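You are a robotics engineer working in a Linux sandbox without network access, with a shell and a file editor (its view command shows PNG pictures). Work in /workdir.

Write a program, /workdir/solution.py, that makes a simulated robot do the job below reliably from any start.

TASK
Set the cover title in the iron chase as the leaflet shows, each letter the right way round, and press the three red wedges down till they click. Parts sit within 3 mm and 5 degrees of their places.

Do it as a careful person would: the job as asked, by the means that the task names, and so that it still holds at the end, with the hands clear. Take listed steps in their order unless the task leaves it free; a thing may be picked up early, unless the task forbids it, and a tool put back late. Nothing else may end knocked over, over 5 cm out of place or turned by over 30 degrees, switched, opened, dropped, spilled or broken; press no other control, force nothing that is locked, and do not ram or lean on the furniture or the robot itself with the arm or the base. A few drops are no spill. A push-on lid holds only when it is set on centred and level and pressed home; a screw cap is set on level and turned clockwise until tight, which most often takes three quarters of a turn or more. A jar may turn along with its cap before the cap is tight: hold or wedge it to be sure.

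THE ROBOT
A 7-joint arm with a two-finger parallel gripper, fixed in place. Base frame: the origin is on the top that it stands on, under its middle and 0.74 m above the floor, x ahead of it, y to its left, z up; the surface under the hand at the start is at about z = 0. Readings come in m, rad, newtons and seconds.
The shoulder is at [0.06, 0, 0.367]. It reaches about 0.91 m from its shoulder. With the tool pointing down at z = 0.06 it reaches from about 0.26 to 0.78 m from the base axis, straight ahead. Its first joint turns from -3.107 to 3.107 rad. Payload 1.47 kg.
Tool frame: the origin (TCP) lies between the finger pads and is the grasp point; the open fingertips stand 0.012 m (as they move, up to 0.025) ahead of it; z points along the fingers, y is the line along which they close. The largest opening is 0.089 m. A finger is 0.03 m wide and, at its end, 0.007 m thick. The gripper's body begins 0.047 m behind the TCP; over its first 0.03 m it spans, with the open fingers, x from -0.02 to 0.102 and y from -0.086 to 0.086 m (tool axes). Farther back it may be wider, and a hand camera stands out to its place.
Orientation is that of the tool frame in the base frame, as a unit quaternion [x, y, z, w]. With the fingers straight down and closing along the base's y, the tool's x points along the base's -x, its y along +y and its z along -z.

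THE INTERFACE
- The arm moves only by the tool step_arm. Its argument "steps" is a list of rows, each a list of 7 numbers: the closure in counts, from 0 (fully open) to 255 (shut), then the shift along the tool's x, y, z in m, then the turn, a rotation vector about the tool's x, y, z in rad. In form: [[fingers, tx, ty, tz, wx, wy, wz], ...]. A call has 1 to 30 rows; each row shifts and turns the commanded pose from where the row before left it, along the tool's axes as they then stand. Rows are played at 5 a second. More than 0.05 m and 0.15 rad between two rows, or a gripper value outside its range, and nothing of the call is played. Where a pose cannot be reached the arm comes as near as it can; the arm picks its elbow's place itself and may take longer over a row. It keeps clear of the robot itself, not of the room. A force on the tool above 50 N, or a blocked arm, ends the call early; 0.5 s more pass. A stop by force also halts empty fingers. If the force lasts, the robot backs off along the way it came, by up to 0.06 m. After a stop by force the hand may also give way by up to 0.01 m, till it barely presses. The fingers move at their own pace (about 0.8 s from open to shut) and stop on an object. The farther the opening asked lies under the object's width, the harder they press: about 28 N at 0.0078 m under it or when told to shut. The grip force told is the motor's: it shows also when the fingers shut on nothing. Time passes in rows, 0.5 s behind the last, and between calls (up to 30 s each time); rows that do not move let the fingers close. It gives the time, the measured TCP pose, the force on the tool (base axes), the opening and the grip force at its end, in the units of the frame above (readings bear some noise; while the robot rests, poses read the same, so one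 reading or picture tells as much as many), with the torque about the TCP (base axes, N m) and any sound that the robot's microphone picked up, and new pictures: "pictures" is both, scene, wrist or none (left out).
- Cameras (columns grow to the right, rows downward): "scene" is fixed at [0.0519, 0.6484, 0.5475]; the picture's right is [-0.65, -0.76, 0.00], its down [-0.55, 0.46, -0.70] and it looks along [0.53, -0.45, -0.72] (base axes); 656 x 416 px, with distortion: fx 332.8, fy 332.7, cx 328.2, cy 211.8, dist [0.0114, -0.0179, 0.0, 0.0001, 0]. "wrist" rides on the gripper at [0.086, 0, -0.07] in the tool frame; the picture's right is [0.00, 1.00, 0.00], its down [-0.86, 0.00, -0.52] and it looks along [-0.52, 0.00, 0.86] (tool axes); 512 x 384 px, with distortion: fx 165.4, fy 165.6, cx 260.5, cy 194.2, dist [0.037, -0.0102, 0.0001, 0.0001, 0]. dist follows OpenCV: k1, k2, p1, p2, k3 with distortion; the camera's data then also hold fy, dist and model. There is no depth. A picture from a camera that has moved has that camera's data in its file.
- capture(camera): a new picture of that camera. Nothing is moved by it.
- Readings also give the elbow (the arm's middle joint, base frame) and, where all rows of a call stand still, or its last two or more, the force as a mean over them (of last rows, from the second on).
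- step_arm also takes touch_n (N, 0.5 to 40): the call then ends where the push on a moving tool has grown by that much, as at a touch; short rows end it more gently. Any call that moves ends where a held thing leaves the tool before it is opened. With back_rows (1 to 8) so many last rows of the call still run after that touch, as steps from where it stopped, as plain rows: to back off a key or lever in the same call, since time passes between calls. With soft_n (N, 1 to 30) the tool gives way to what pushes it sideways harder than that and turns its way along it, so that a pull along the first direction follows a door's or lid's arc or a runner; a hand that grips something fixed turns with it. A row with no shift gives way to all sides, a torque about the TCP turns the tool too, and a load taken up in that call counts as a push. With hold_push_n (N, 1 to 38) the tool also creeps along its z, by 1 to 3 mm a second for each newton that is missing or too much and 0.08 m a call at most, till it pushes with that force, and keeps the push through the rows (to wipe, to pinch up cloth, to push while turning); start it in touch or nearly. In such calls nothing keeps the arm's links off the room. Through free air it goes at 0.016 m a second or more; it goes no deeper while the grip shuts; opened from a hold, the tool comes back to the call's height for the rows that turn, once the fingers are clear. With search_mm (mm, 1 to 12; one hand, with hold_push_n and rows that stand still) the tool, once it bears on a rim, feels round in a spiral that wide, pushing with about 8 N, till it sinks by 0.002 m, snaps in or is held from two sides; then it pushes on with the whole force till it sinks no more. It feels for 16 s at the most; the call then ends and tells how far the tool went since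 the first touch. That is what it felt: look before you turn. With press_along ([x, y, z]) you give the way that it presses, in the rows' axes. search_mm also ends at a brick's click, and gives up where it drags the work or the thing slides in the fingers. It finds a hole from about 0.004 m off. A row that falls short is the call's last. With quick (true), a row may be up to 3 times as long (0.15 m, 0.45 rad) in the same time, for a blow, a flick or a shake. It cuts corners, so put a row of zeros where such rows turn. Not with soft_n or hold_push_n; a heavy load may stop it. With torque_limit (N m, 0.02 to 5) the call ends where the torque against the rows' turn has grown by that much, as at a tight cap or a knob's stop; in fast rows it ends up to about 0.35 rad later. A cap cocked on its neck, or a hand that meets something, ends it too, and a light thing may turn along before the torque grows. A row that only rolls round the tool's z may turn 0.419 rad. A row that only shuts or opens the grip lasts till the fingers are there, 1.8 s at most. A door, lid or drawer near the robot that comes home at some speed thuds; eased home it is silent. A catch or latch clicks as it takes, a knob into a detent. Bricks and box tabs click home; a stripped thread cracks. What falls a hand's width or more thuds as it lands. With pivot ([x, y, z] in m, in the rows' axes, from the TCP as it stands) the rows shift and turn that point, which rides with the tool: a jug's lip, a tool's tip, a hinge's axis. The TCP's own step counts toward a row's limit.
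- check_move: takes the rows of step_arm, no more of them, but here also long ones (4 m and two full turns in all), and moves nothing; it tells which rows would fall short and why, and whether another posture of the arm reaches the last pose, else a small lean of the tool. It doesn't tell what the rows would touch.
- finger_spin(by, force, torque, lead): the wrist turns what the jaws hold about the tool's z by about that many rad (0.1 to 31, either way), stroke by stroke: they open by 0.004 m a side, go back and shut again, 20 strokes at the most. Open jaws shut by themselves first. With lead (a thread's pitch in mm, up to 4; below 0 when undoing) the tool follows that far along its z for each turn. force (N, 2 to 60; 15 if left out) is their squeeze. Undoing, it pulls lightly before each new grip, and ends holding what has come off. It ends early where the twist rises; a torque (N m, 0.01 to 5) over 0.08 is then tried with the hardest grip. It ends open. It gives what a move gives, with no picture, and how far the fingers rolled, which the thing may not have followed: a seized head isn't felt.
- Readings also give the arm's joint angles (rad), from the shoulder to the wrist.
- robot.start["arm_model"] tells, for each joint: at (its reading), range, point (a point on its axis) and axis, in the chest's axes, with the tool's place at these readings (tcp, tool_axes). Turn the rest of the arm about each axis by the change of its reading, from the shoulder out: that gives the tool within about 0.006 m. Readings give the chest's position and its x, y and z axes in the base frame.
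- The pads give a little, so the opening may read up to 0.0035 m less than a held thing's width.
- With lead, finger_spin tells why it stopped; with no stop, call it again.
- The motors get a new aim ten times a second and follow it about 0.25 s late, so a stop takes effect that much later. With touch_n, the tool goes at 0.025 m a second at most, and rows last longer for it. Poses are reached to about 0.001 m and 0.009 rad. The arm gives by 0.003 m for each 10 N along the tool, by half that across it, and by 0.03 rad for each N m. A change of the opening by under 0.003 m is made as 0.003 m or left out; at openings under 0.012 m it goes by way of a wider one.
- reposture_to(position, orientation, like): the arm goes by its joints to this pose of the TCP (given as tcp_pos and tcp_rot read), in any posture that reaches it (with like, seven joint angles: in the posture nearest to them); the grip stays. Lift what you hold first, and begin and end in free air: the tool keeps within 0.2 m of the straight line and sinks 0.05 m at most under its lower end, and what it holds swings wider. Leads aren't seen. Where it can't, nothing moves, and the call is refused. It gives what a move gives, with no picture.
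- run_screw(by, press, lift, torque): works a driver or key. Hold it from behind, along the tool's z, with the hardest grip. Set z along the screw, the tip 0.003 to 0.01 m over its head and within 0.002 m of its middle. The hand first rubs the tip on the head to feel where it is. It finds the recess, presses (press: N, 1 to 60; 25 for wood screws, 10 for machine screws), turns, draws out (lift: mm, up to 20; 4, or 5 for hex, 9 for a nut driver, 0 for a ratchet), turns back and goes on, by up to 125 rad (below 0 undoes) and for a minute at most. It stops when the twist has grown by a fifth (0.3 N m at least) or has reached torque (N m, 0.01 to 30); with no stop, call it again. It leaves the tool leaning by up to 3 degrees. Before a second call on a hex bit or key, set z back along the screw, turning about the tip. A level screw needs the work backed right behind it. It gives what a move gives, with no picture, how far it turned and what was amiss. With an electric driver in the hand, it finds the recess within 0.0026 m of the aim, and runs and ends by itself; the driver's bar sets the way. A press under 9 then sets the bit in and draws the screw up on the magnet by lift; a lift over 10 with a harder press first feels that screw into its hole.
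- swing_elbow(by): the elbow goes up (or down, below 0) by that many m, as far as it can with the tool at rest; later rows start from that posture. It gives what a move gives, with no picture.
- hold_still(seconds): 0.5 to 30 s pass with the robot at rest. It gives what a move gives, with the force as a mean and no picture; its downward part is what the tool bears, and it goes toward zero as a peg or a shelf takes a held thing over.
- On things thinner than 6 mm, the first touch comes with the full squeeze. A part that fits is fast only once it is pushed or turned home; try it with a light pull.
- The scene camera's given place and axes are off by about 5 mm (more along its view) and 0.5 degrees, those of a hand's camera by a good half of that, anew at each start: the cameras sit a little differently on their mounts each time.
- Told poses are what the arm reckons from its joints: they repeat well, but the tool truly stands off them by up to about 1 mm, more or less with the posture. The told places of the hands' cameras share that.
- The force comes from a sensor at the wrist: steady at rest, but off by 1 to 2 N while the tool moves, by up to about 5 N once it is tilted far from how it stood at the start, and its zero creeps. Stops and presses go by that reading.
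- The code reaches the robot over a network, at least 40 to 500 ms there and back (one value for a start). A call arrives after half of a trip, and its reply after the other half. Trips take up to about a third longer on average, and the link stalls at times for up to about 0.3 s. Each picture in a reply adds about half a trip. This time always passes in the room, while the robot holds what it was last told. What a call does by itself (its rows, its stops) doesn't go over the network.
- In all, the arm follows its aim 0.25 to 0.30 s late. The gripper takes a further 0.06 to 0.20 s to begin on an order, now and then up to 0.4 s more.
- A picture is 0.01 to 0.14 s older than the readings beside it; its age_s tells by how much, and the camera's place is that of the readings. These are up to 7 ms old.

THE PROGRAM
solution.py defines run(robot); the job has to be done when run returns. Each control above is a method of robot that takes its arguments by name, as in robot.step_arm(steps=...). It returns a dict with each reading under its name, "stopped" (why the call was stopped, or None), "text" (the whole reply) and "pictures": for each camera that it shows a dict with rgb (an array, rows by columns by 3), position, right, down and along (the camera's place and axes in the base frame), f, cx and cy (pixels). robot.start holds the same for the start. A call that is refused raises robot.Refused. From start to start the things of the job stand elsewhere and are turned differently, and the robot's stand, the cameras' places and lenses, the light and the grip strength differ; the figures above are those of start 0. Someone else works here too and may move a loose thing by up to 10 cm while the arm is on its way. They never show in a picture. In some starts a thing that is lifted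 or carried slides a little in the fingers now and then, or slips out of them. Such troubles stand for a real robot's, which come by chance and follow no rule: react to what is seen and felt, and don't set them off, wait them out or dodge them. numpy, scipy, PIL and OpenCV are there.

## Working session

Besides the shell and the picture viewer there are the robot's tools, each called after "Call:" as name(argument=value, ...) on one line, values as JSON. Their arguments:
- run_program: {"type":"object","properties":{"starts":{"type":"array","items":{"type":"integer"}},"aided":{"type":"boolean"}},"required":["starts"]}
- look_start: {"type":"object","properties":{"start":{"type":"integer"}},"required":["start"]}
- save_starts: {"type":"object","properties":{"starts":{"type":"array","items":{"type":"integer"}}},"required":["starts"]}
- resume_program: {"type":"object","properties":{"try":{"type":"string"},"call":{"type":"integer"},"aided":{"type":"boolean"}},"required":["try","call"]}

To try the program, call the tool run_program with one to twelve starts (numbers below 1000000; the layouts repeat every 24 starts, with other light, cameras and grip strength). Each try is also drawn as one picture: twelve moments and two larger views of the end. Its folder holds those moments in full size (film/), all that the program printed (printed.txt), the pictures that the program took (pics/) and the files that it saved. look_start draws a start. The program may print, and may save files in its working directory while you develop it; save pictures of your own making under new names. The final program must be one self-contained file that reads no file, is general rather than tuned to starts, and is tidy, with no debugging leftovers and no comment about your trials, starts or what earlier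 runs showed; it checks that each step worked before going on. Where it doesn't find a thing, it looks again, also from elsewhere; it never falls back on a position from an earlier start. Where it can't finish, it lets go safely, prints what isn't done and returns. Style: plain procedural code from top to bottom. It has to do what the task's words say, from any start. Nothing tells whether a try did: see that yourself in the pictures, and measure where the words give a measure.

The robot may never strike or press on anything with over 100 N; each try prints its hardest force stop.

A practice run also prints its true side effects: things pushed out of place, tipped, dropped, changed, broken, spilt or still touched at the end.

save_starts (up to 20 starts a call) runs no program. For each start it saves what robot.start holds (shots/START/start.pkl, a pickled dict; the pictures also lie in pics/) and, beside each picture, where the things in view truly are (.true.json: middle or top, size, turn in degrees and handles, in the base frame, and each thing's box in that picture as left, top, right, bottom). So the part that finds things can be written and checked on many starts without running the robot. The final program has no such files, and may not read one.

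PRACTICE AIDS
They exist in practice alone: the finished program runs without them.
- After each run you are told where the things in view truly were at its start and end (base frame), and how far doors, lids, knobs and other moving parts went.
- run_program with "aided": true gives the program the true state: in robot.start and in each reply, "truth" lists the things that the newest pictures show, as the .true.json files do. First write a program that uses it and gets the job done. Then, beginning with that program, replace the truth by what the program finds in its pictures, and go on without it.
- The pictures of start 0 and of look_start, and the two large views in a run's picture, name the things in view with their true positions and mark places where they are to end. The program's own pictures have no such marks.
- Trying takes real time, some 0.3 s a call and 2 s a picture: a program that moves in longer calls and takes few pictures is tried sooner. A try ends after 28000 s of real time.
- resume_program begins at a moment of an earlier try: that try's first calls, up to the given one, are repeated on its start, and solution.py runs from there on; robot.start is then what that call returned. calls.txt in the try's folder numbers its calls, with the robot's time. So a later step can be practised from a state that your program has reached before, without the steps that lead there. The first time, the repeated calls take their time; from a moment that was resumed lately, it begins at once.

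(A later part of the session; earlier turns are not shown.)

```bash
cd /workdir && cat src/35_find.py src/40_look.py
```

```text
# ---------------------------------------------------------------- finding the bench

def outline_filter(size, yaw, cell, rim):
    """A filter that weighs the inside of a turned rectangle against a rim round it."""
    half = int((np.linalg.norm(size[:2]) / 2 + rim) / cell) + 1
    ticks = np.arange(-half, half + 1) * cell
    over = (np.abs(np.stack(np.meshgrid(ticks, ticks), -1) @ turn((0, 0, yaw))[:2, :2]) - size[:2] / 2).max(-1)
    inside, around = over < 0, (over > 0.3 * rim) & (over < rim)
    return np.float32(inside / inside.sum() - around / around.sum())


def level_prior(z):
    """For a thing that lies flat with its middle at that height."""
    return lambda frame: (np.r_[0, 0, z - frame[2, 3], swing(frame[:3, 2], UP)], np.diag([1e3, 1e3, 1e10, 1e9, 1e9, 1]))


def find_mat(views):
    """The mat is warmer in colour than the table; its y axis points away from the robot."""
    cell = 0.005
    xs, ys = np.meshgrid(np.arange(-0.5, 1.1, cell), np.arange(-1.0, 1.1, cell))
    grid = np.stack([xs, ys, np.full_like(xs, MAT[2])], -1)
    warming = 0
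    for view in views:
        places = pixels(view, grid)
        free = cv2.erode(sample(view.free, places), np.ones((5, 5))) > 0.9
        warming = warming + 4 * slope(blurred(sample(view.chroma.sum(-1), places), 1.0)) * free
    best = (-np.inf, None)
    for yaw in np.radians(np.arange(0, 180, 1.5)):
        score = 0
        for normal, (depth, length) in ((np.exp(1j * yaw), MAT[:2] / 2), (1j * np.exp(1j * yaw), MAT[1::-1] / 2)):
            kernel = np.zeros((201, 201), np.float32)
            for side in (1, -1):
                line = (side * depth + 1j * np.arange(-length, length, cell)) * normal / cell + (100.5 + 100.5j)
                kernel[line.imag.astype(int), line.real.astype(int)] = -side
            step = np.float32(np.clip((warming * normal.conj()).real, -0.4, 0.4))
            score = score + cv2.filter2D(step, -1, kernel, borderType=cv2.BORDER_CONSTANT)
        if score.max() > best[0]:
            best = (score.max(), flat(xs.flat[score.argmax()], ys.flat[score.argmax()], 0, yaw))
    mat = best[1]
    return mat if mat[:2, 1] @ (mat[:2, 3] - SHOULDER) > 0 else mat @ flat(0, 0, 0, np.pi)


def refit_mat(job, views):
    slab = fit(views, form_of("mat", 0.01), shifted(job.mat, MAT[2] / 2 * UP), level_prior(MAT[2] / 2),
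               fixtures(job), spreads=(10, 8, 5, 3, 2, 1))
    job.mat = flat(*slab[:2, 3], 0, yaw_of(slab[:3, 0]))


def find_leaflet(job, views):
    """The leaflet leans back behind the mat; job.leaflet is the middle of its foot."""
    board = pose(axes=turn((LEAFLET_SLOPE, 0, 0))) @ pose((0, LEAFLET[1] / 2, 0))
    frames = np.array([job.mat @ flat(slide, LEAFLET_FOOT, 0, yaw) @ board
                       for slide in (-0.06, -0.03, 0, 0.03, 0.06) for yaw in np.radians(np.arange(-3, 3.1, 1))])
    job.leaflet = search(views, form_of("leaflet", 0.015), frames, 0.018, 0.002)[0][1] @ inverse(board)


# ---------------------------------------------------------------- finding the things on it

def within(frame, size, point):
    return (np.abs(carry(inverse(frame), point)[..., :2]) < size[:2] / 2).all(-1)


def floor_height(job):
    return job.chase[2, 3] + CHASE[2] / 2 - BED[2]


def chase_walls(job):
    """The walls and ribs of the chase, as boxes."""
    wall, middle = (CHASE[0] - BED[0]) / 2, (CHASE + BED) / 4
    boxes = [((side * middle[0], 0, 0), (wall, *CHASE[1:])) for side in (1, -1)]
    boxes += [((0, side * middle[1], 0), (CHASE[0], wall, CHASE[2])) for side in (1, -1)]
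    boxes += [((x, y, 0), (*(RIB if y < -0.05 else RIB[::-1]), CHASE[2])) for x, y in RIBS]
    return [(job.chase @ pose(place), np.array(size)) for place, size in boxes]


def ground(job, point):
    """The height of what a part would stand on there."""
    if job.chase is not None and within(job.chase, CHASE, point):
        return floor_height(job) + (0 if within(job.chase, BED, point) else BED[2])
    return MAT[2] if within(job.mat, MAT, point) else 0.0


def tilt_of(kind, frame):
    """The turn that would lay the part flat."""
    return swing(frame[:3, :3] @ up_of(kind, frame[:3, :3]), UP)


def resting_prior(job, kind, guess, firm):
    """If firm, the part lies flat on the ground. Else it has the guess's tilt and height, unless seen far from them."""
    def prior(frame):
        if firm:
            rise = ground(job, frame[:3, 3]) + height_of(kind, frame[:3, :3]) - frame[2, 3]
            return np.r_[0, 0, rise, tilt_of(kind, frame)], np.diag([1e4, 1e4, 2e7, 1e6, 1e6, 10])
        tilt, rise = swing(frame[:3, :3] @ guess[2, :3], UP), guess[2, 3] - frame[2, 3]
        level, low = 4 / (0.05 ** 2 + tilt @ tilt), 4 / (0.002 ** 2 + rise ** 2)
        return np.r_[0, 0, rise, tilt], np.diag([1e4, 1e4, low, level, level, 10])
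    return prior


def lies_flat(job, kind, frame):
    rise = frame[2, 3] - height_of(kind, frame[:3, :3]) - ground(job, frame[:3, 3])
    return np.linalg.norm(tilt_of(kind, frame)) < 0.02 and abs(rise) < 1.5 * MM


def is_sunk(job, kind, frame):
    """Whether a part in that pose would reach into the mat."""
    core = size_of(kind) / 2 - (WEDGE_TAPER.max() if kind in WEDGES else MM)
    points = carry(frame, lattice(-core, core, 0.005))
    return (within(job.mat, MAT - 0.005, points) & (points[:, 2] < MAT[2] - 0.003)).any()


def resting_poses(job, kind, spot, axes, yaws):
    """Ways for a part to rest at the spot: flat on the ground or, at the mat's edge, across it."""
    flats = [turn((0, 0, yaw)) @ axes for yaw in yaws]
    options = [(turned, ground(job, spot)) for turned in flats]
    local = carry(inverse(job.mat), spot)
    for side in (0, 1):
        outward = np.sign(local[side]) * job.mat[:3, side]
        beyond = abs(local[side]) - MAT[side] / 2
        for turned in flats:
            extent = np.abs(outward @ turned) @ size_of(kind) / 2
            if -0.012 < beyond < extent + 0.012:
                tilt = min(0.4, MAT[2] / (extent + np.clip(beyond, 0.3 * extent, extent)))
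                options += [(turn(tilt * np.cross(UP, outward)) @ turned, 0.0), (turned, MAT[2] - ground(job, spot))]
    return np.array([pose((*spot[:2], base + height_of(kind, turned)), turned) for turned, base in options])


def fallen_poses(job, kind, spot, axes, yaws):
    """Ways for a part to rest on the chase or on the parts in it: flat on top of them, or leaning against them."""
    steep = 0.35 * BLOCK_LENGTH * MM / size_of(kind).max()
    options = [(np.eye(3), level) for level in (0.0, 0.0135, 0.021)]
    options += [(turn(steep * times * job.chase[:3, side]), 0.0) for times in (-2, -1, 1, 2) for side in (0, 1)]
    turns = [(tilt @ turn((0, 0, yaw)) @ axes, level) for tilt, level in options for yaw in yaws]
    return np.array([pose((*spot[:2], floor_height(job) + level + height_of(kind, turned)), turned) for turned, level in turns])


def sharpness(view, point):
    """Pixels for each square millimetre of the bench at that point."""
    middle, ahead, aside = pixels(view, point + MM * np.array([(0, 0, 0), (1, 0, 0), (0, 1, 0)]))
    return abs(((ahead - middle) * np.conj(aside - middle)).imag)


def views_on(job, views, point, count):
    """The views that show the point best."""
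    ring = point + corners_of((0.03, 0.03, 0.01))
    worth = [sharpness(view, point) * (sample(view.free, pixels(view, ring))
                                       * ~hidden(ring, eye_of(view)[:3, 3], fixtures(job))).mean() ** 2
             for view in views]
    return [views[i] for i in np.argsort(worth)[::-1][:count] if worth[i] > max(0.06, 0.1 * max(worth))]


def cue_maps(job, views, middle, size):
    """The bench from above: redness and yellowness as against the mat's, and where corners are."""
    xs, ys = np.meshgrid(*(np.arange(-half, half, CELL) for half in np.asarray(size) / 2))
    grid = carry(pose((*middle[:2], 0.02), job.mat[:3, :3]), np.stack([xs, ys, 0 * xs], -1))
    total, weight = np.zeros(xs.shape + (3,), np.float32), np.zeros(xs.shape, np.float32)
    for view in views:
        places, eye = pixels(view, grid), eye_of(view)[:3, 3]
        free = sample(view.free, places) > 0.9
        free[free] = ~hidden(eye + (grid[free] - eye) * eye[2] / (eye[2] - 0.02), eye, fixtures(job))
        edges = sample(view.edges, places) * free
        edges *= np.abs(edges) ** 3
        corners = blurred(np.abs(edges), 3.5) - np.abs(blurred(edges, 3.5))
        share = np.float32(free * (eye[2] - 0.02) ** 2 / np.linalg.norm(grid - eye, axis=-1) ** 4)
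        total += share[..., None] * np.dstack([sample(view.chroma, places) - job.tint, corners])
        weight += share
    red, yellow, corners = cv2.split(total / (weight[..., None] + 1))
    return Record(grid=grid, red=red, yellow=yellow, corners=corners, weight=weight)


def tint_of(job, views):
    """The mat's colour, which the other colours are measured against."""
    points = carry(job.mat, list(product(np.linspace(-0.42, 0.42, 40), np.linspace(-0.14, 0.14, 14), [MAT[2]])))
    return np.median(np.concatenate([sample(view.chroma, pixels(view, points))[sample(view.free, pixels(view, points)) > 0.9]
                                     for view in views]), axis=0)


def hue_of(job, views, kind, frame, boxes):
    """A part's redness and yellowness."""
    core = carry(frame, lattice(-0.35 * size_of(kind), 0.35 * size_of(kind), 0.004))
    colours = [[job.tint]]
    for view in views:
        places = pixels(view, core)
        shown = (sample(view.free, places) > 0.9) & ~hidden(core, eye_of(view)[:3, 3], boxes)
        colours.append(sample(view.chroma, places)[shown])
    return np.median(np.concatenate(colours), axis=0) - job.tint


def peaks(maps, cue, size, least):
    """Spots and turns at which a rectangle of that size stands out in the cue, the clearest first."""
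    yaws = np.arange(0, np.pi, 0.01 / max(size)) if size[0] != size[1] else [0.0]
    scores = np.array([cv2.filter2D(np.float32(cue), -1, outline_filter(np.array(size), yaw, CELL, 0.012)) for yaw in yaws])
    best = scores.max(0)
    rows, columns = np.nonzero((best == cv2.dilate(best, np.ones((9, 9)))) & (best > least))
    across = yaw_of(maps.grid[0, 1] - maps.grid[0, 0])
    return [(maps.grid[row, column], across + yaws[scores[:, row, column].argmax()])
            for row, column in sorted(zip(rows, columns), key=lambda cell: -best[cell])]


def find_chase(job, views):
    """The chase is a grey rectangle, and its red ribs tell which way round it lies."""
    maps = cue_maps(job, views, job.mat[:3, 3], MAT[:2] + 0.2)
    grey = np.clip(-maps.yellow, 0, 0.2) * within(job.mat, MAT, maps.grid)
    spot, yaw = peaks(maps, grey, CHASE[:2], 0.0)[0]
    frames = np.array([flat(*spot[:2], CHASE_LEVEL, yaw + quarter + swerve)
                       for quarter in (0, np.pi / 2) for swerve in np.arange(-0.3, 0.31, 0.03)])
    views = views_on(job, views, spot, 4)
    frame = search(views, form_of("chase", 0.008), frames, 0.045, 0.003)[0][1]
    frame = fit(views, form_of("chase", 0.004), frame, level_prior(CHASE_LEVEL), spreads=(3, 2, 1.2))
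    ribs = np.c_[RIBS, np.zeros(len(RIBS))]
    return max((frame, frame @ flat(0, 0, 0, np.pi)),
               key=lambda option: sum(sample(blurred(view.chroma[..., 0], 2), pixels(view, carry(option, ribs))).sum()
                                      for view in views))


def box_of(thing):
    return thing.frame, size_of(thing.kind)


def appraise(job, views, kind, frame, others, loose=False):
    """Fit a part of that kind from that pose, and weigh the evidence for it."""
    form = form_of(kind, 0.003 if kind in BARS else 0.002)
    boxes = [box_of(thing) for thing in others if distance(thing.frame, frame) < 0.16] + fixtures(job)[:1]
    if distance(job.chase, frame) < 0.2:
        boxes += chase_walls(job)
    firm = lies_flat(job, kind, frame) and not loose
    frame = fit(views, form, frame, resting_prior(job, kind, frame, firm), boxes, spreads=(1.5, 1.0, 0.7, 0.5))
    match, seen = support(views, form, frame, boxes)
    read, odds = legibility(views, kind, frame) if kind in LETTERS else (0.0, 1.0)
    hue, ranges = hue_of(job, views, kind, frame, boxes), np.array(HUES.get(kind, HUES["block"]))
    off_colour = np.abs(hue - np.clip(hue, *ranges.T)).max()
    merit = (match - 0.3) * seen * odds * (1 if firm else 0.9) * (0.9 if kind in SPARE and read < 0.5 else 1)
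    return Record(kind=kind, frame=frame, match=match, seen=seen, read=read, off_colour=off_colour, merit=merit,
                  real=match > 0.45 and seen > 12 and off_colour < 0.15 and not is_sunk(job, kind, frame), examined=False)


def candidates(job, views, options, spot, yaws, reach, others, poses=resting_poses):
    """The parts that could explain the spot, out of the options (kind and way of lying); the best first."""
    trials = []
    for kind, axes in options:
        frames = poses(job, kind, spot, axes, yaws)
        form = form_of(kind, 0.007 if kind in BARS else 0.004)
        trials += [(score, kind, frame) for score, frame in search(views[:3], form, frames, reach, 0.002)[:3]]
    trials.sort(key=lambda trial: -trial[0])
    found = [appraise(job, views, kind, frame, others) for _, kind, frame in trials[:8]]
    found.sort(key=lambda thing: -thing.merit)
    found += [appraise(job, views, thing.kind, thing.frame, others, loose=True) for thing in found[:2]]
    return sorted((thing for thing in found if thing.real), key=lambda thing: -thing.merit)


def recognise(job, views, options, spot, yaws, reach, poses=resting_poses):
    """The best of the candidates that has its kind's colour and is none of the known parts, or None."""
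    return next((thing for thing in candidates(job, views, options, spot, yaws, reach, job.things, poses)
                 if thing.off_colour == 0 and thing.match > 0.5
                 and not any(overlap(thing, other) for other in job.things)), None)


def overlap(thing, other):
    core = size_of(thing.kind) / 2 - 0.003
    return gap_to_box(carry(thing.frame, lattice(-core, core, 0.006)), *box_of(other)).min() < -MM


def lying(kinds):
    return [(kind, axes) for kind in kinds for axes in ways_to_lie(kind)[:1 if kind in BARS else None]]


def upright(kinds):
    return [(kind, np.eye(3)) for kind in kinds]


def unaccounted(job, kinds):
    """Those of the kinds of which a part has not been found."""
    return [kind for kind in kinds if sum(thing.kind == kind for thing in job.things) < STOCK.count(kind)]


def scan(job, views, middle, size, thorough=True):
    """Add the parts in that patch of the bench that are not known yet; if thorough, also blocks that can't be read."""
    maps = cue_maps(job, views, middle, size)

    def free(points, berth):
        room = np.full(points.shape[:-1], 1.0)
        for frame, sides in [box_of(thing) for thing in job.things] + chase_walls(job):
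            room = np.minimum(room, gap_to_box(points * (1, 1, 0) + frame[2, 3] * UP, frame, sides))
        return room > berth

    def try_spots(cue, footprint, least, options, legible=-1.0):
        for spot, yaw in peaks(maps, cue, footprint, least):
            kinds = [kind for kind, _ in options()]
            near = views_on(job, views, spot, 4)
            if kinds and near and free(spot, 0.003 if kinds[0] not in LETTERS else 0.008):
                yaws = yaw + np.arange(-0.08, 0.09, 0.04) if kinds[0] in BARS else np.arange(0, 2 * np.pi, np.pi / 12)
                thing = recognise(job, near, options(), spot, yaws, 0.01)
                if thing and thing.read > legible:
                    job.things.append(thing)

    def any_way(kinds):
        return lambda: upright(kinds) + lying(kinds) if unaccounted(job, kinds) else []

    try_spots(np.clip(maps.red - maps.yellow - 0.45, 0, 0.3), (0.034, 0.019), 0.12, any_way(WEDGES))
    try_spots(np.clip(maps.yellow - maps.red - 0.15, 0, 0.2), (0.098, 0.016), 0.05, any_way(["side bar"]))
    try_spots(np.clip(maps.red, 0, 0.25), (0.129, 0.014), 0.06, any_way(["long bar", "thin strip"]))
    wooden = maps.corners * (maps.yellow > -0.2)
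    try_spots(wooden, (0.022, 0.022), 0.03, lambda: upright(LETTERS) if unaccounted(job, LETTERS) else [], LEGIBLE)
    if thorough and unaccounted(job, LETTERS):
        try_spots(wooden * free(maps.grid, 0.006), (0.022, 0.022), 0.02,
                  lambda: upright(unaccounted(job, LETTERS)) + lying(unaccounted(job, LETTERS)))


def find_fallen(job, views, kind, middle, reach):
    """A part of that kind that has fallen on the chase within that reach of the middle, or None."""
    yaws = np.arange(0, 2 * np.pi / min(len(likenesses(kind)), 2), 0.008 / size_of(kind).max())
    ticks = np.arange(-round(reach / 0.025), round(reach / 0.025) + 1) * 0.025
    spots = [spot for spot in middle + np.array(list(product(ticks, ticks, [0]))) if within(job.chase, CHASE + 0.04, spot)]
    found = [recognise(job, views_on(job, views, spot, 4), upright([kind]) + lying([kind]), spot, yaws, 0.012, fallen_poses)
             for spot in spots]
    return max(filter(None, found), key=lambda thing: thing.merit, default=None)


# ---------------------------------------------------------------- keeping track of the bench

def photograph(job, target, height, ahead, heading=None, firm=0.02):
    travel(job, viewpoint(job, target, height, ahead, heading, firm), WIDE, picture=True)
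    return job.reply


def photographs(job, stations):
    """Pictures from those of the stations that the hand can get to."""
    replies = []
    for station in stations:
        try:
            replies.append(photograph(job, *station))
        except Trouble:
            rise(job)
    return replies


def look(job, stations):
    return [view_of(job, reply) for reply in photographs(job, stations)]


def others_than(job, thing):
    return [other for other in job.things if other is not thing]


def forget(job, thing):
    job.things = others_than(job, thing)


def in_chase(job, thing):
    return thing is not job.held and within(job.chase, CHASE, thing.frame[:3, 3])


def move_chase(job, frame):
    """Note where the chase is; what lies in it goes along."""
    for thing in job.things:
        if in_chase(job, thing):
            thing.frame = frame @ inverse(job.chase) @ thing.frame
    job.chase = frame


def chase_match(job, views, frame):
    """Fit the chase from that pose; give the pose and how well the pictures bear it out."""
    boxes = [(frame @ inverse(job.chase) @ thing.frame if in_chase(job, thing) else thing.frame, size_of(thing.kind))
             for thing in job.things if thing is job.held or distance(thing.frame, frame) < 0.2] + fixtures(job)
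    form = form_of("chase", 0.003)
    frame = fit(views, form, frame, level_prior(CHASE_LEVEL), boxes + chase_walls(Record(chase=frame))[:4])
    return frame, support(views, form, frame, boxes + chase_walls(Record(chase=frame))[:4])[0]


def follow_chase(job, views):
    """Bring the chase's place up to date, even if it has been shifted."""
    frame, match = chase_match(job, views, job.chase)
    for reach, step, swerves in ((0.02, 0.002, np.arange(-0.15, 0.16, 0.03)), (0.12, 0.003, np.arange(-0.8, 0.81, 0.04))):
        if match < CHASE_MATCH:
            frames = np.array([job.chase @ flat(0, 0, 0, swerve) for swerve in swerves])
            guess = search(views[:2], form_of("chase", 0.012), frames, reach, step)[0][1]
            frame, match = max((frame, match), chase_match(job, views, guess), key=lambda result: result[1])
    if match < CHASE_MATCH:
        raise Trouble("the chase is not to be seen")
    move_chase(job, frame)


def shows(job, view, thing):
    """Whether the picture has the part from near by and from well above."""
    eye, middle = eye_of(view)[:3, 3], thing.frame[:3, 3]
    points = carry(thing.frame, lattice(-size_of(thing.kind) / 2, size_of(thing.kind) / 2, 0.015))
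    share = (sample(view.free, pixels(view, points)) * ~hidden(points, eye, fixtures(job))).mean()
    return np.linalg.norm(eye - middle) < min(0.26, (eye - middle)[2] / 0.6) and share > (0.7 if thing.kind in BARS else 0.95)


def seek_again(job, views, thing, reach):
    """The part as the pictures show it near its last pose, or None."""
    spot, level = thing.frame[:3, 3], turn(tilt_of(thing.kind, thing.frame)) @ thing.frame[:3, :3]
    others = others_than(job, thing)
    found = [appraise(job, views, thing.kind, thing.frame, others)]
    if not (found[0].real and found[0].match > 0.55 and (found[0].read > 0.75 or thing.examined)):
        found[0].merit *= 1.15
        found += candidates(job, views, [(thing.kind, level)], spot, np.arange(-0.2, 0.21, 0.05), reach, others)
    return max((one for one in found if one.real), key=lambda one: one.merit, default=None)


def review(job, views, middle, size, thorough=False, left_out=None):
    """Check the loose parts against new pictures, and look in that patch for those that are missing."""
    for thing in [thing for thing in others_than(job, left_out) if not is_placed(job, thing)]:
        near = views_on(job, [view for view in views if shows(job, view, thing)], thing.frame[:3, 3], 4)
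        if near:
            again = appraise(job, near, thing.kind, thing.frame, others_than(job, thing))
            again = again if again.real and again.match > 0.55 else seek_again(job, near, thing, 0.008)
            if again is None or thing.read > LEGIBLE and again.read < 0.3:
                forget(job, thing)
            elif lies_flat(job, thing.kind, thing.frame):
                thing.frame = again.frame
    if unaccounted(job, STOCK):
        scan(job, views, middle, size, thorough)


def read_form(job, views):
    """Measure the chase and the parts that have been set in it; tell for each slot in view whether its part showed."""
    follow_chase(job, views)
    shown = []
    for slot in job.slots:
        thing = part_in(job, slot)
        if thing is None and not (slot.begun and unaccounted(job, [slot.kind])):
            continue
        expected = thing or Record(kind=slot.kind, frame=job.chase @ slot.place, examined=False)
        near = views_on(job, [view for view in views if shows(job, view, expected)], expected.frame[:3, 3], 3)
        if near:
            found = seek_again(job, near, expected, 0.004 if slot.kind not in LETTERS else 0.014)
            good = found is not None and (found.read > 0.5 or slot.kind not in LETTERS)
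            if good and thing is not None:
                thing.frame = found.frame
            elif good:
                job.things.append(found)
            shown.append((slot, good))
    return shown


def identify(job, thing):
    """See from all sides how a wedge lies, or a block that could not be read; look at such a block's face, too."""
    spot, yaws = thing.frame[:3, 3], np.arange(0, 2 * np.pi, np.pi / 12)
    views = look(job, [(spot, 0.14, -0.02, bearing(spot) + swerve, 0.2) for swerve in (-2.3, -0.8, 0.8, 2.3)])
    forget(job, thing)
    kinds = unaccounted(job, WEDGES if thing.kind in WEDGES else LETTERS)
    options = upright(kinds if thing.kind in WEDGES else LETTERS) + lying(kinds)
    found = recognise(job, views, options, spot, yaws, 0.012)
    if found and found.kind in LETTERS and abs(found.frame[2, 2]) < 0.5:
        views = look(job, [(spot, 0.13, -0.06, yaw_of(found.frame[:3, 2]), 0.3)]) + views
        found = recognise(job, views, options, spot, yaws, 0.012) or found
    if found and (found.kind in WEDGES or found.read > 0.5 or found.frame[2, 2] < 0.5):
        found.examined = True
        job.things.append(found)


def identify_all(job):
    for thing in list(job.things):
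        if thing.kind not in BARS and thing.read < LEGIBLE and not thing.examined and not is_placed(job, thing):
            identify(job, thing)


def sweep(job):
    """Pictures of the whole mat, from close enough to read the letters."""
    spots = [carry(job.mat, (along, across * (-1) ** i, 0.025))
             for i, along in enumerate((-0.42, -0.25, -0.08, 0.08, 0.25, 0.42)) for across in (0.09, -0.09)]
    spots = min(spots, spots[::-1], key=lambda order: np.linalg.norm(order[0] - job.aim[:3, 3]))
    return photographs(job, [(spot, 0.22, 0.05, bearing(spot)) for spot in spots])


def calibrate(job, replies):
    """Find how the camera sits on the hand: seen from all sides, the chase has to show in one place."""
    spot = job.chase[:3, 3]
    replies = replies + photographs(job, [(spot, 0.17, 0.05, bearing(spot) + swerve, 0.2) for swerve in (-2.1, 0, 2.1)])
    views = [view_of(job, reply) for reply in replies
             if np.linalg.norm(reply["pictures"]["wrist"]["position"][:2] - spot[:2]) < 0.22]
    job.chase = fit(views, form_of("chase", 0.004), job.chase, level_prior(CHASE_LEVEL), fixtures(job),
                    spreads=(4, 3, 2, 2, 1.2, 1.2, 0.7, 0.7, 0.5, 0.5), mount=job.mount)
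    return replies, all(chase_match(job, [view], job.chase)[1] > CHASE_MATCH for view in views[-3:])


def survey(job):
    """Find the mat, the leaflet, the chase and the parts."""
    scene = view_of(job, job.robot.start, "scene")
    job.mat = find_mat([scene])
    find_leaflet(job, [scene])
    for _ in range(3):
        job.chase, job.mount = None, np.eye(4)
        replies = sweep(job)
        views = [view_of(job, reply) for reply in replies]
        refit_mat(job, views)
        job.tint = tint_of(job, views)
        job.chase = find_chase(job, views)
        replies, sure = calibrate(job, replies)
        if sure:
            views = [view_of(job, reply) for reply in replies]
            refit_mat(job, views)
            find_leaflet(job, views)
            scan(job, views, job.mat[:3, 3], MAT[:2] + 0.24)
            identify_all(job)
            return
    raise Trouble("the chase was not found")


def look_round(job, spot):
    """Look at the surroundings of a spot from two sides."""
    spot = np.r_[spot[:2], 0.02]
    views = look(job, [(spot, 0.19, 0.07), (spot, 0.19, 0.03, bearing(spot) + 1.0)])
    if views and distance(pose(spot), job.chase) < 0.15:
        for slot, good in read_form(job, views):
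            if not good and distance(pose(spot), job.chase @ slot.place) < 0.04:
                forget(job, part_in(job, slot))
    review(job, views, spot, (0.4, 0.4), thorough=True)
    identify_all(job)


def look_at_form(job):
    """Pictures of the chase's four quarters."""
    return look(job, [(carry(job.chase, (x, y, 0.01)), 0.17, 0.07) for x, y in product((-0.04, 0.04), (0.025, -0.025))])


def survey_again(job):
    views = [view_of(job, reply) for reply in sweep(job)]
    try:
        follow_chase(job, views_on(job, views, job.chase[:3, 3], 4))
    except Trouble:
        move_chase(job, find_chase(job, views))
    views += look_at_form(job)
    read_form(job, views[-4:])
    review(job, views, job.mat[:3, 3], MAT[:2] + 0.4, thorough=True)
    identify_all(job)
```

```bash
cd /workdir && cat src/45_grips.py
```

```text
# ---------------------------------------------------------------- the places in the chase

def slot_for(kind, place, aside, across, depth, offset=0.0, pushes=(LEFTWARDS, UPWARDS), yaw=0.0, snug=False):
    """Where a part belongs, how far aside it is set down, how it is held for that and which ways it is pushed."""
    place = flat(*place, CHASE[2] / 2 - BED[2] + size_of(kind)[2] / 2, yaw)
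    return Record(kind=kind, place=place, entry=shifted(place, MM * np.r_[aside, 0]), across=across, depth=depth * MM,
                  offset=offset * MM, pushes=pushes, snug=snug, tries=0, begun=False, presses=0, clicked=False)


def lay_out():
    """The slots in the leaflet's order. Parts go in with room for the fingers and are then pushed home."""
    left, top = -BED[0] / 2, BED[1] / 2
    slots, y = [], top
    for bar, line in zip(("long bar", "thin strip"), LINES):
        length, width, _ = size_of(bar)
        slots.append(slot_for(bar, (left + length / 2, y - width / 2), (3, -18), 1, 11, snug=True))
        x, y = left, y - width - BLOCK_LENGTH * MM
        for letter in line:
            width, length, _ = size_of(letter)
            slots.append(slot_for(letter, (x + width / 2, y + length / 2), (4, -10.5), 1, 11.5,
                                  (FINGER_WIDTH - width) / 2 / MM + 1.5, snug=True))
            x += width
    length, width, _ = size_of("long bar")
    slots.append(slot_for("long bar", (left + length / 2, y - width / 2), (30, -6), 1, 11.5, 51.5))
    x, y = left + length, y - width
    length, width, _ = size_of("side bar")
    slots.append(slot_for("side bar", (x + width / 2, top - length / 2), (5, -16.5), 1, 6.5, -50, (UPWARDS, LEFTWARDS),
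                          np.pi / 2))
    for first, second in (RIBS[:2], RIBS[2:4]):
        slots.append(slot_for("short wedge", ((first[0] + second[0]) / 2, (y - top) / 2), (0, -0.5), 0, 7.5, -8.5, ()))
    slots.append(slot_for("long wedge", ((x + width - left) / 2, (RIBS[4][1] + RIBS[5][1]) / 2), (0.5, 0), 0, 7.5, -8.5,
                          (), np.pi / 2))
    return slots


def miss_of(job, thing, slot):
    """How far a part is off the slot: along the chase's axes, and by what angle."""
    frame = inverse(job.chase) @ thing.frame
    angle = min(np.linalg.norm(turn_vector(frame[:3, :3] @ same @ slot.place[:3, :3].T)) for same in likenesses(thing.kind))
    return frame[:3, 3] - slot.place[:3, 3], angle


def part_in(job, slot):
    """The part that stands in the slot or where it can be pushed into it from, or None."""
    aside = np.abs(slot.entry[:3, 3] - slot.place[:3, 3])
    reach = np.maximum(aside + 0.006, 0.018) if slot.pushes else aside + 0.004
    for thing in job.things:
        if thing.kind == slot.kind and thing is not job.held:
            (x, y, z), angle = miss_of(job, thing, slot)
            if -0.004 < x < reach[0] and -reach[1] < y < 0.004 and abs(z) < 0.004 and angle < 0.35:
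                return thing
    return None


def is_placed(job, thing):
    return in_chase(job, thing) and any(thing is part_in(job, slot) for slot in job.slots if slot.kind == thing.kind)


def outline_in_chase(job, thing):
    return carry(inverse(job.chase) @ thing.frame, hull_of(thing.kind))


def is_backed(job, thing, way):
    """Whether another part stands behind it, which a push that way has to go through."""
    across, own = np.cross(UP, way), outline_in_chase(job, thing)
    for other in others_than(job, thing):
        corners = outline_in_chase(job, other)
        shared = min((own @ across).max(), (corners @ across).max()) - max((own @ across).min(), (corners @ across).min())
        if in_chase(job, other) and shared > 0.005 and -0.004 < (own @ way).min() - (corners @ way).max() < 0.02:
            return True
    return False


def way_to_go(job, thing, slot, way):
    """How far the hindmost corner of a part is from home."""
    return (carry(slot.place, hull_of(thing.kind)) @ way).min() - (outline_in_chase(job, thing) @ way).min()


def push_due(job, thing, slot):
    """The way in which a part in its slot still has to be pushed, or None."""
    for way in slot.pushes:
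        slack = 0.003 if way is UPWARDS and thing.kind in LETTERS else 0.0022
        if way_to_go(job, thing, slot, way) > slack and not is_backed(job, thing, way):
            return way
    return None


# ---------------------------------------------------------------- choosing grips

def way_in(job, thing, hold):
    """How the open hand gets to that grip on the part, and back with it; None if it can't."""
    size = size_of(thing.kind)
    tool, width = thing.frame @ hold, np.abs(hold[:3, 1]) @ size
    if clearance(job, tool, width, obstacles(job, thing)) < 1.5 * MM or posture(job.model, tool) is None:
        return None
    boxes, load = obstacles(job), carry(inverse(hold), lattice(-size / 2, size / 2, 0.01))
    height = max(CARRY_HEIGHT, carry(thing.frame, hull_of(thing.kind))[:, 2].max() + 0.052)
    outward = turn((0, 0, bearing(tool[:3, 3])))[:, 0]
    for spare, out, draw in product((0.014, 0.008), (UP - tool[:3, 1] * tool[2, 1], -tool[:3, 2]), (0, 0.04, 0.08)):
        path = [shifted(tool, back * out) for back in (0, 0.01, 0.02, 0.03)]
        path.append(shifted(path[-1], draw * outward))
        path.append(shifted(path[-1], max(0, height - path[-1][2, 3]) * UP))
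        if all(clearance(job, frame, width + spare, boxes) > 2 * MM for frame in path) \
                and clearance(job, path[-1], width, (), load) > 0.005 and posture(job.model, path[-1]) is not None:
            return Record(hold=hold, width=width, opening=width + spare, tool=tool, hover=path[-1],
                          back=[leg(path[3], step=0.006, rest=0), leg(path[4], step=0.01, rest=0), leg(path[5], step=0.015)])
    return None


def hover_over(tool):
    return shifted(tool, max(0.03, CARRY_HEIGHT - tool[2, 3]) * UP)


def setting_grip(job, thing, slot):
    """A grip with which the part can go straight into the slot, or None."""
    size, options = size_of(thing.kind), []
    for less, same, sign in product((0, 0.003), likenesses(thing.kind), (1, -1)):
        if (thing.frame[:3, :3] @ same)[2, 2] < 0.85 or less > slot.depth / 3:
            continue
        closing = sign * np.eye(3)[slot.across]
        seat = pose(slot.offset * np.eye(3)[1 - slot.across] + (size[2] / 2 - slot.depth + less + tip_length(size[slot.across])) * UP,
                    np.c_[np.cross(UP, closing), closing, -UP])
        goal = job.chase @ slot.entry @ seat
        ends = [posture(job.model, frame) for frame in (thing.frame @ pose(axes=same) @ seat, goal, hover_over(goal))]
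        if all(angles is not None for angles in ends) and clearance(job, goal, size[slot.across]) > 2 * MM:
            options.append((less, max(abs(angles[6]) for angles in ends), same, seat))
    for _, _, same, seat in sorted(options, key=lambda option: option[:2]):
        grip = way_in(job, thing, pose(axes=same) @ seat)
        if grip:
            grip.same = same
            return grip
    return None


def turns_left(kind, up):
    """How often a part that has this direction up must be turned over in the hand to be upright."""
    if max((same @ up)[2] for same in likenesses(kind)) > 0.9:
        return 0
    across = np.abs(np.cross(up, UP))
    return 1 if across.max() > 0.5 and across @ size_of(kind) < 0.06 else 2


def pad_points(kind, across):
    """Points on the faces of a part that the pads press on, and the area that each stands for."""
    low, high = -size_of(kind) / 2, size_of(kind) / 2
    if across != 2 and kind in LETTERS:
        high[2] -= RELIEF
    if across != 2 and kind in WEDGES:
        low[2] = high[2] - WEDGE_SHOULDER
    ticks = [[0.0] if axis == across else np.arange(low[axis] + MM, high[axis], 2 * MM) for axis in range(3)]
    return np.array(list(product(*ticks))), (2 * MM) ** 2


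def squared(hold):
    """A grip as it is once the pads have centred the part and squared it up."""
    closing = np.round(hold[:3, 1])
    hold = pose(axes=turn(swing(hold[:3, 1], closing))) @ hold
    return shifted(hold, -closing * (closing @ hold[:3, 3]))


def holds_with(thing, across, tool, axes, laid):
    """The grips with those tool axes that stay off the ground, now and when the part is laid down, and their costs.

    The part has the axes once it is gripped, and is then turned by laid."""
    width, corners = size_of(thing.kind)[across], hull_of(thing.kind) @ thing.frame[:3, :3].T
    along = np.cross(tool[:, 1], UP) / np.linalg.norm(np.cross(tool[:, 1], UP))
    rising = np.cross(along, tool[:, 1])
    tips = corners_of((FINGER_WIDTH, width + 2 * FINGER_THICKNESS + 0.01, 1e-6)) @ tool.T
    body = (hand_points(0.03)[1] - tip_length(width) * UP) @ tool.T
    spare = height_of(thing.kind, laid @ axes) + min((tips @ laid[2]).min(), (body @ laid[2]).min() - 0.004)
    pads, cell = pad_points(thing.kind, across)
    for gap, slide in product((0.003, 0.006, 0.0095), np.linspace(-1, 1, 17) * ((corners @ along).max() + 0.008)):
        lift = max(corners[:, 2].min() + gap, corners[:, 2].max() - 0.024) - tips[:, 2].min()
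        tip = slide * along + lift / rising[2] * rising
        if rising @ laid[2] > 0.7:
            tip += max(0, gap - spare - tip @ laid[2]) / (rising @ laid[2]) * rising
        low = spare + tip @ laid[2]
        x, _, z = ((pads @ axes.T - tip) @ tool).T
        area = cell * ((np.abs(x) < FINGER_WIDTH / 2) & (z < 0) & (z > -0.03)).sum()
        if low > 0.002 and area > 25 * MM ** 2:
            hold = pose(axes=thing.frame[:3, :3].T) @ pose(tip - tip_length(width) * tool[:, 2], tool)
            yield hold, 1e-4 / area + 8 * abs(slide) + 0.001 / min(gap, low)


def turning_grips(thing):
    """Grips on a part, each with the way up in which it can put the part down again; the best first."""
    kind, grips = thing.kind, []
    now = up_of(kind, thing.frame[:3, :3])
    for across, sign, lean, roll, up in product(range(3), (1, -1), np.radians(np.arange(-60, 61, 15)),
                                                (0, 0.33, -0.33), ups_of(kind)):
        if size_of(kind)[across] > 0.06 or max(abs(now[across]), abs(up[across])) > 0.1 or now @ up < (0.9 if roll else -0.5) \
                or turns_left(kind, up) > turns_left(kind, now):
            continue
        axes = turn(roll * np.cross(thing.frame[:3, across], UP)) @ thing.frame[:3, :3]
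        closing = sign * axes[:, across]
        fingers = turn(lean * closing) @ turn(swing(closing * (1, 1, 0), closing)) @ -UP
        laid = turn(swing(axes @ up, UP))
        slant = np.arccos(np.clip(-laid[2] @ fingers, -1, 1))
        if slant < 1.1:
            grips += [Record(left=turns_left(kind, up), cost=cost + 0.3 * (abs(lean) + slant) + 2 * abs(roll), hold=hold,
                             axes=laid @ axes, family=(across, sign, lean, roll, *up))
                      for hold, cost in holds_with(thing, across, np.c_[np.cross(closing, fingers), closing, fingers], axes, laid)]
    return sorted(grips, key=lambda grip: (grip.left, grip.cost))


def free_spots(job, thing):
    """Roomy spots on the mat where the arm is at its ease, the best first."""
    points = carry(job.mat, list(product(np.arange(-0.39, 0.4, 0.015), np.arange(-0.12, 0.11, 0.015), [0.015])))
    boxes = [box_of(other) for other in others_than(job, thing)] + [(job.chase, CHASE)]
    room = np.min([gap_to_box(points, frame, size) for frame, size in boxes], axis=0)
    worth = np.minimum(room, 0.045 + size_of(thing.kind).max() / 2) \
        - 0.2 * np.abs(np.linalg.norm(points[:, :2] - SHOULDER, axis=1) - 0.47) \
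        - 0.1 * np.abs(carry(inverse(job.mat), points)[:, 1] + 0.02) \
        - 0.05 * np.linalg.norm(points - thing.frame[:3, 3], axis=1)
    spots = []
    for point in points[np.argsort(-worth)]:
        if len(spots) < 6 and all(np.linalg.norm(point - spot) > 0.05 for spot in spots):
            spots.append(point)
    return spots


def can_go_on(job, thing, slot):
    """Whether the part, lying so, can be set in the slot or be turned nearer to upright."""
    left = turns_left(thing.kind, up_of(thing.kind, thing.frame[:3, :3]))
    if left == 0:
        return setting_grip(job, thing, slot) is not None
    onward = {grip.family: grip for grip in turning_grips(thing)[::-1] if grip.left < left}
    return any(way_in(job, thing, grip.hold) for grip in onward.values())


def putting_place(job, thing, hold, axes, slot):
    """Where on the mat the part, held so, can be put down with those axes or turned from them; None if nowhere."""
    size = size_of(thing.kind)
    heading = heading_and_lean(pose(axes=axes) @ hold)[0] - bearing(thing.frame[:3, 3])
    swerves = sorted(np.arange(0, 2 * np.pi, np.pi / 6), key=lambda swerve: abs(wrap(swerve)) + abs(wrap(heading + swerve)))
    for spot, swerve in product(free_spots(job, thing), swerves):
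        turned = turn((0, 0, swerve + bearing(spot) - bearing(thing.frame[:3, 3]))) @ axes
        put = Record(kind=thing.kind, frame=pose((*spot[:2], MAT[2] + height_of(thing.kind, turned)), turned))
        then = Record(**{**vars(job), "things": others_than(job, thing) + [put], "held": None})
        outline = carry(put.frame, lattice(-size / 2, size / 2, 0.008))
        if within(job.mat, MAT - 0.02, outline).all() and not within(job.chase, CHASE, outline).any() \
                and room_round(outline, np.zeros(len(outline)), obstacles(then, put)[1:]) > 0.0135:
            grip = way_in(then, put, hold)
            if grip and (slot is None or can_go_on(then, put, slot)):
                return grip
    return None


def staging_grip(job, thing, slot):
    """A grip with which the part can be put down at a handier place, upright if it can be, or None."""
    tried = set()
    for option in turning_grips(thing):
        grip = option.family not in tried and way_in(job, thing, option.hold)
        if grip:
            tried.add(option.family)
            grip.put = putting_place(job, thing, squared(option.hold), option.axes, slot)
            if grip.put:
                return grip
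    return None


def push_poses(job, thing, slot, way):
    """The opening, and the tool's poses from and to which the fingers' edges push the part home."""
    ahead = job.chase[:3, :3] @ way
    corners, across = carry(thing.frame, hull_of(thing.kind)), np.cross(UP, ahead)
    home = (carry(job.chase @ slot.place, hull_of(thing.kind)) @ ahead).min() + 0.002
    opening, options = 0.05 if np.ptp(corners @ across) > 0.08 else 0.0, []
    for height, gap, aside, sign in product((0.004, 0.014), (0.003, 0.0015), (0, 0.002, -0.002, 0.005, -0.005), (1, -1)):
        axes = tool_axes(yaw_of(sign * ahead))
        middle = thing.frame[:3, 3] + aside * across
        middle[2] = floor_height(job) + height + tip_length(opening)
        start, end = (pose(middle + (face - FINGER_WIDTH / 2 - middle @ ahead) * ahead, axes)
                      for face in ((corners @ ahead).min() - gap, home))
        end = shifted(end, 0.0005 * job.chase[:3, :3] @ (way - LEFTWARDS - UPWARDS))
        if abs(wrap(bearing(middle) - yaw_of(axes[:, 0]))) < WRIST_TURN:
            room = min(gap, 0.002, *(clearance(job, tool, opening, obstacles(job, thing))
                                     for tool in (start, shifted(start, 0.001 * ahead))))
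            cost = -room - 0.1 * gap + 0.03 * height + 0.1 * abs(aside) \
                + 1e-4 * abs(wrap(yaw_of(axes[:, 0]) - yaw_of(job.aim[:3, 0])))
            options.append((cost, room, start, end))
    for _, room, start, end in sorted(options, key=lambda option: option[0]):
        if room > 0.5 * MM and clearance(job, end, opening) > 0 and posture(job.model, start) is not None:
            return opening, start, end
    raise Trouble(f"there is no room to push {name_of(thing.kind)}")
```

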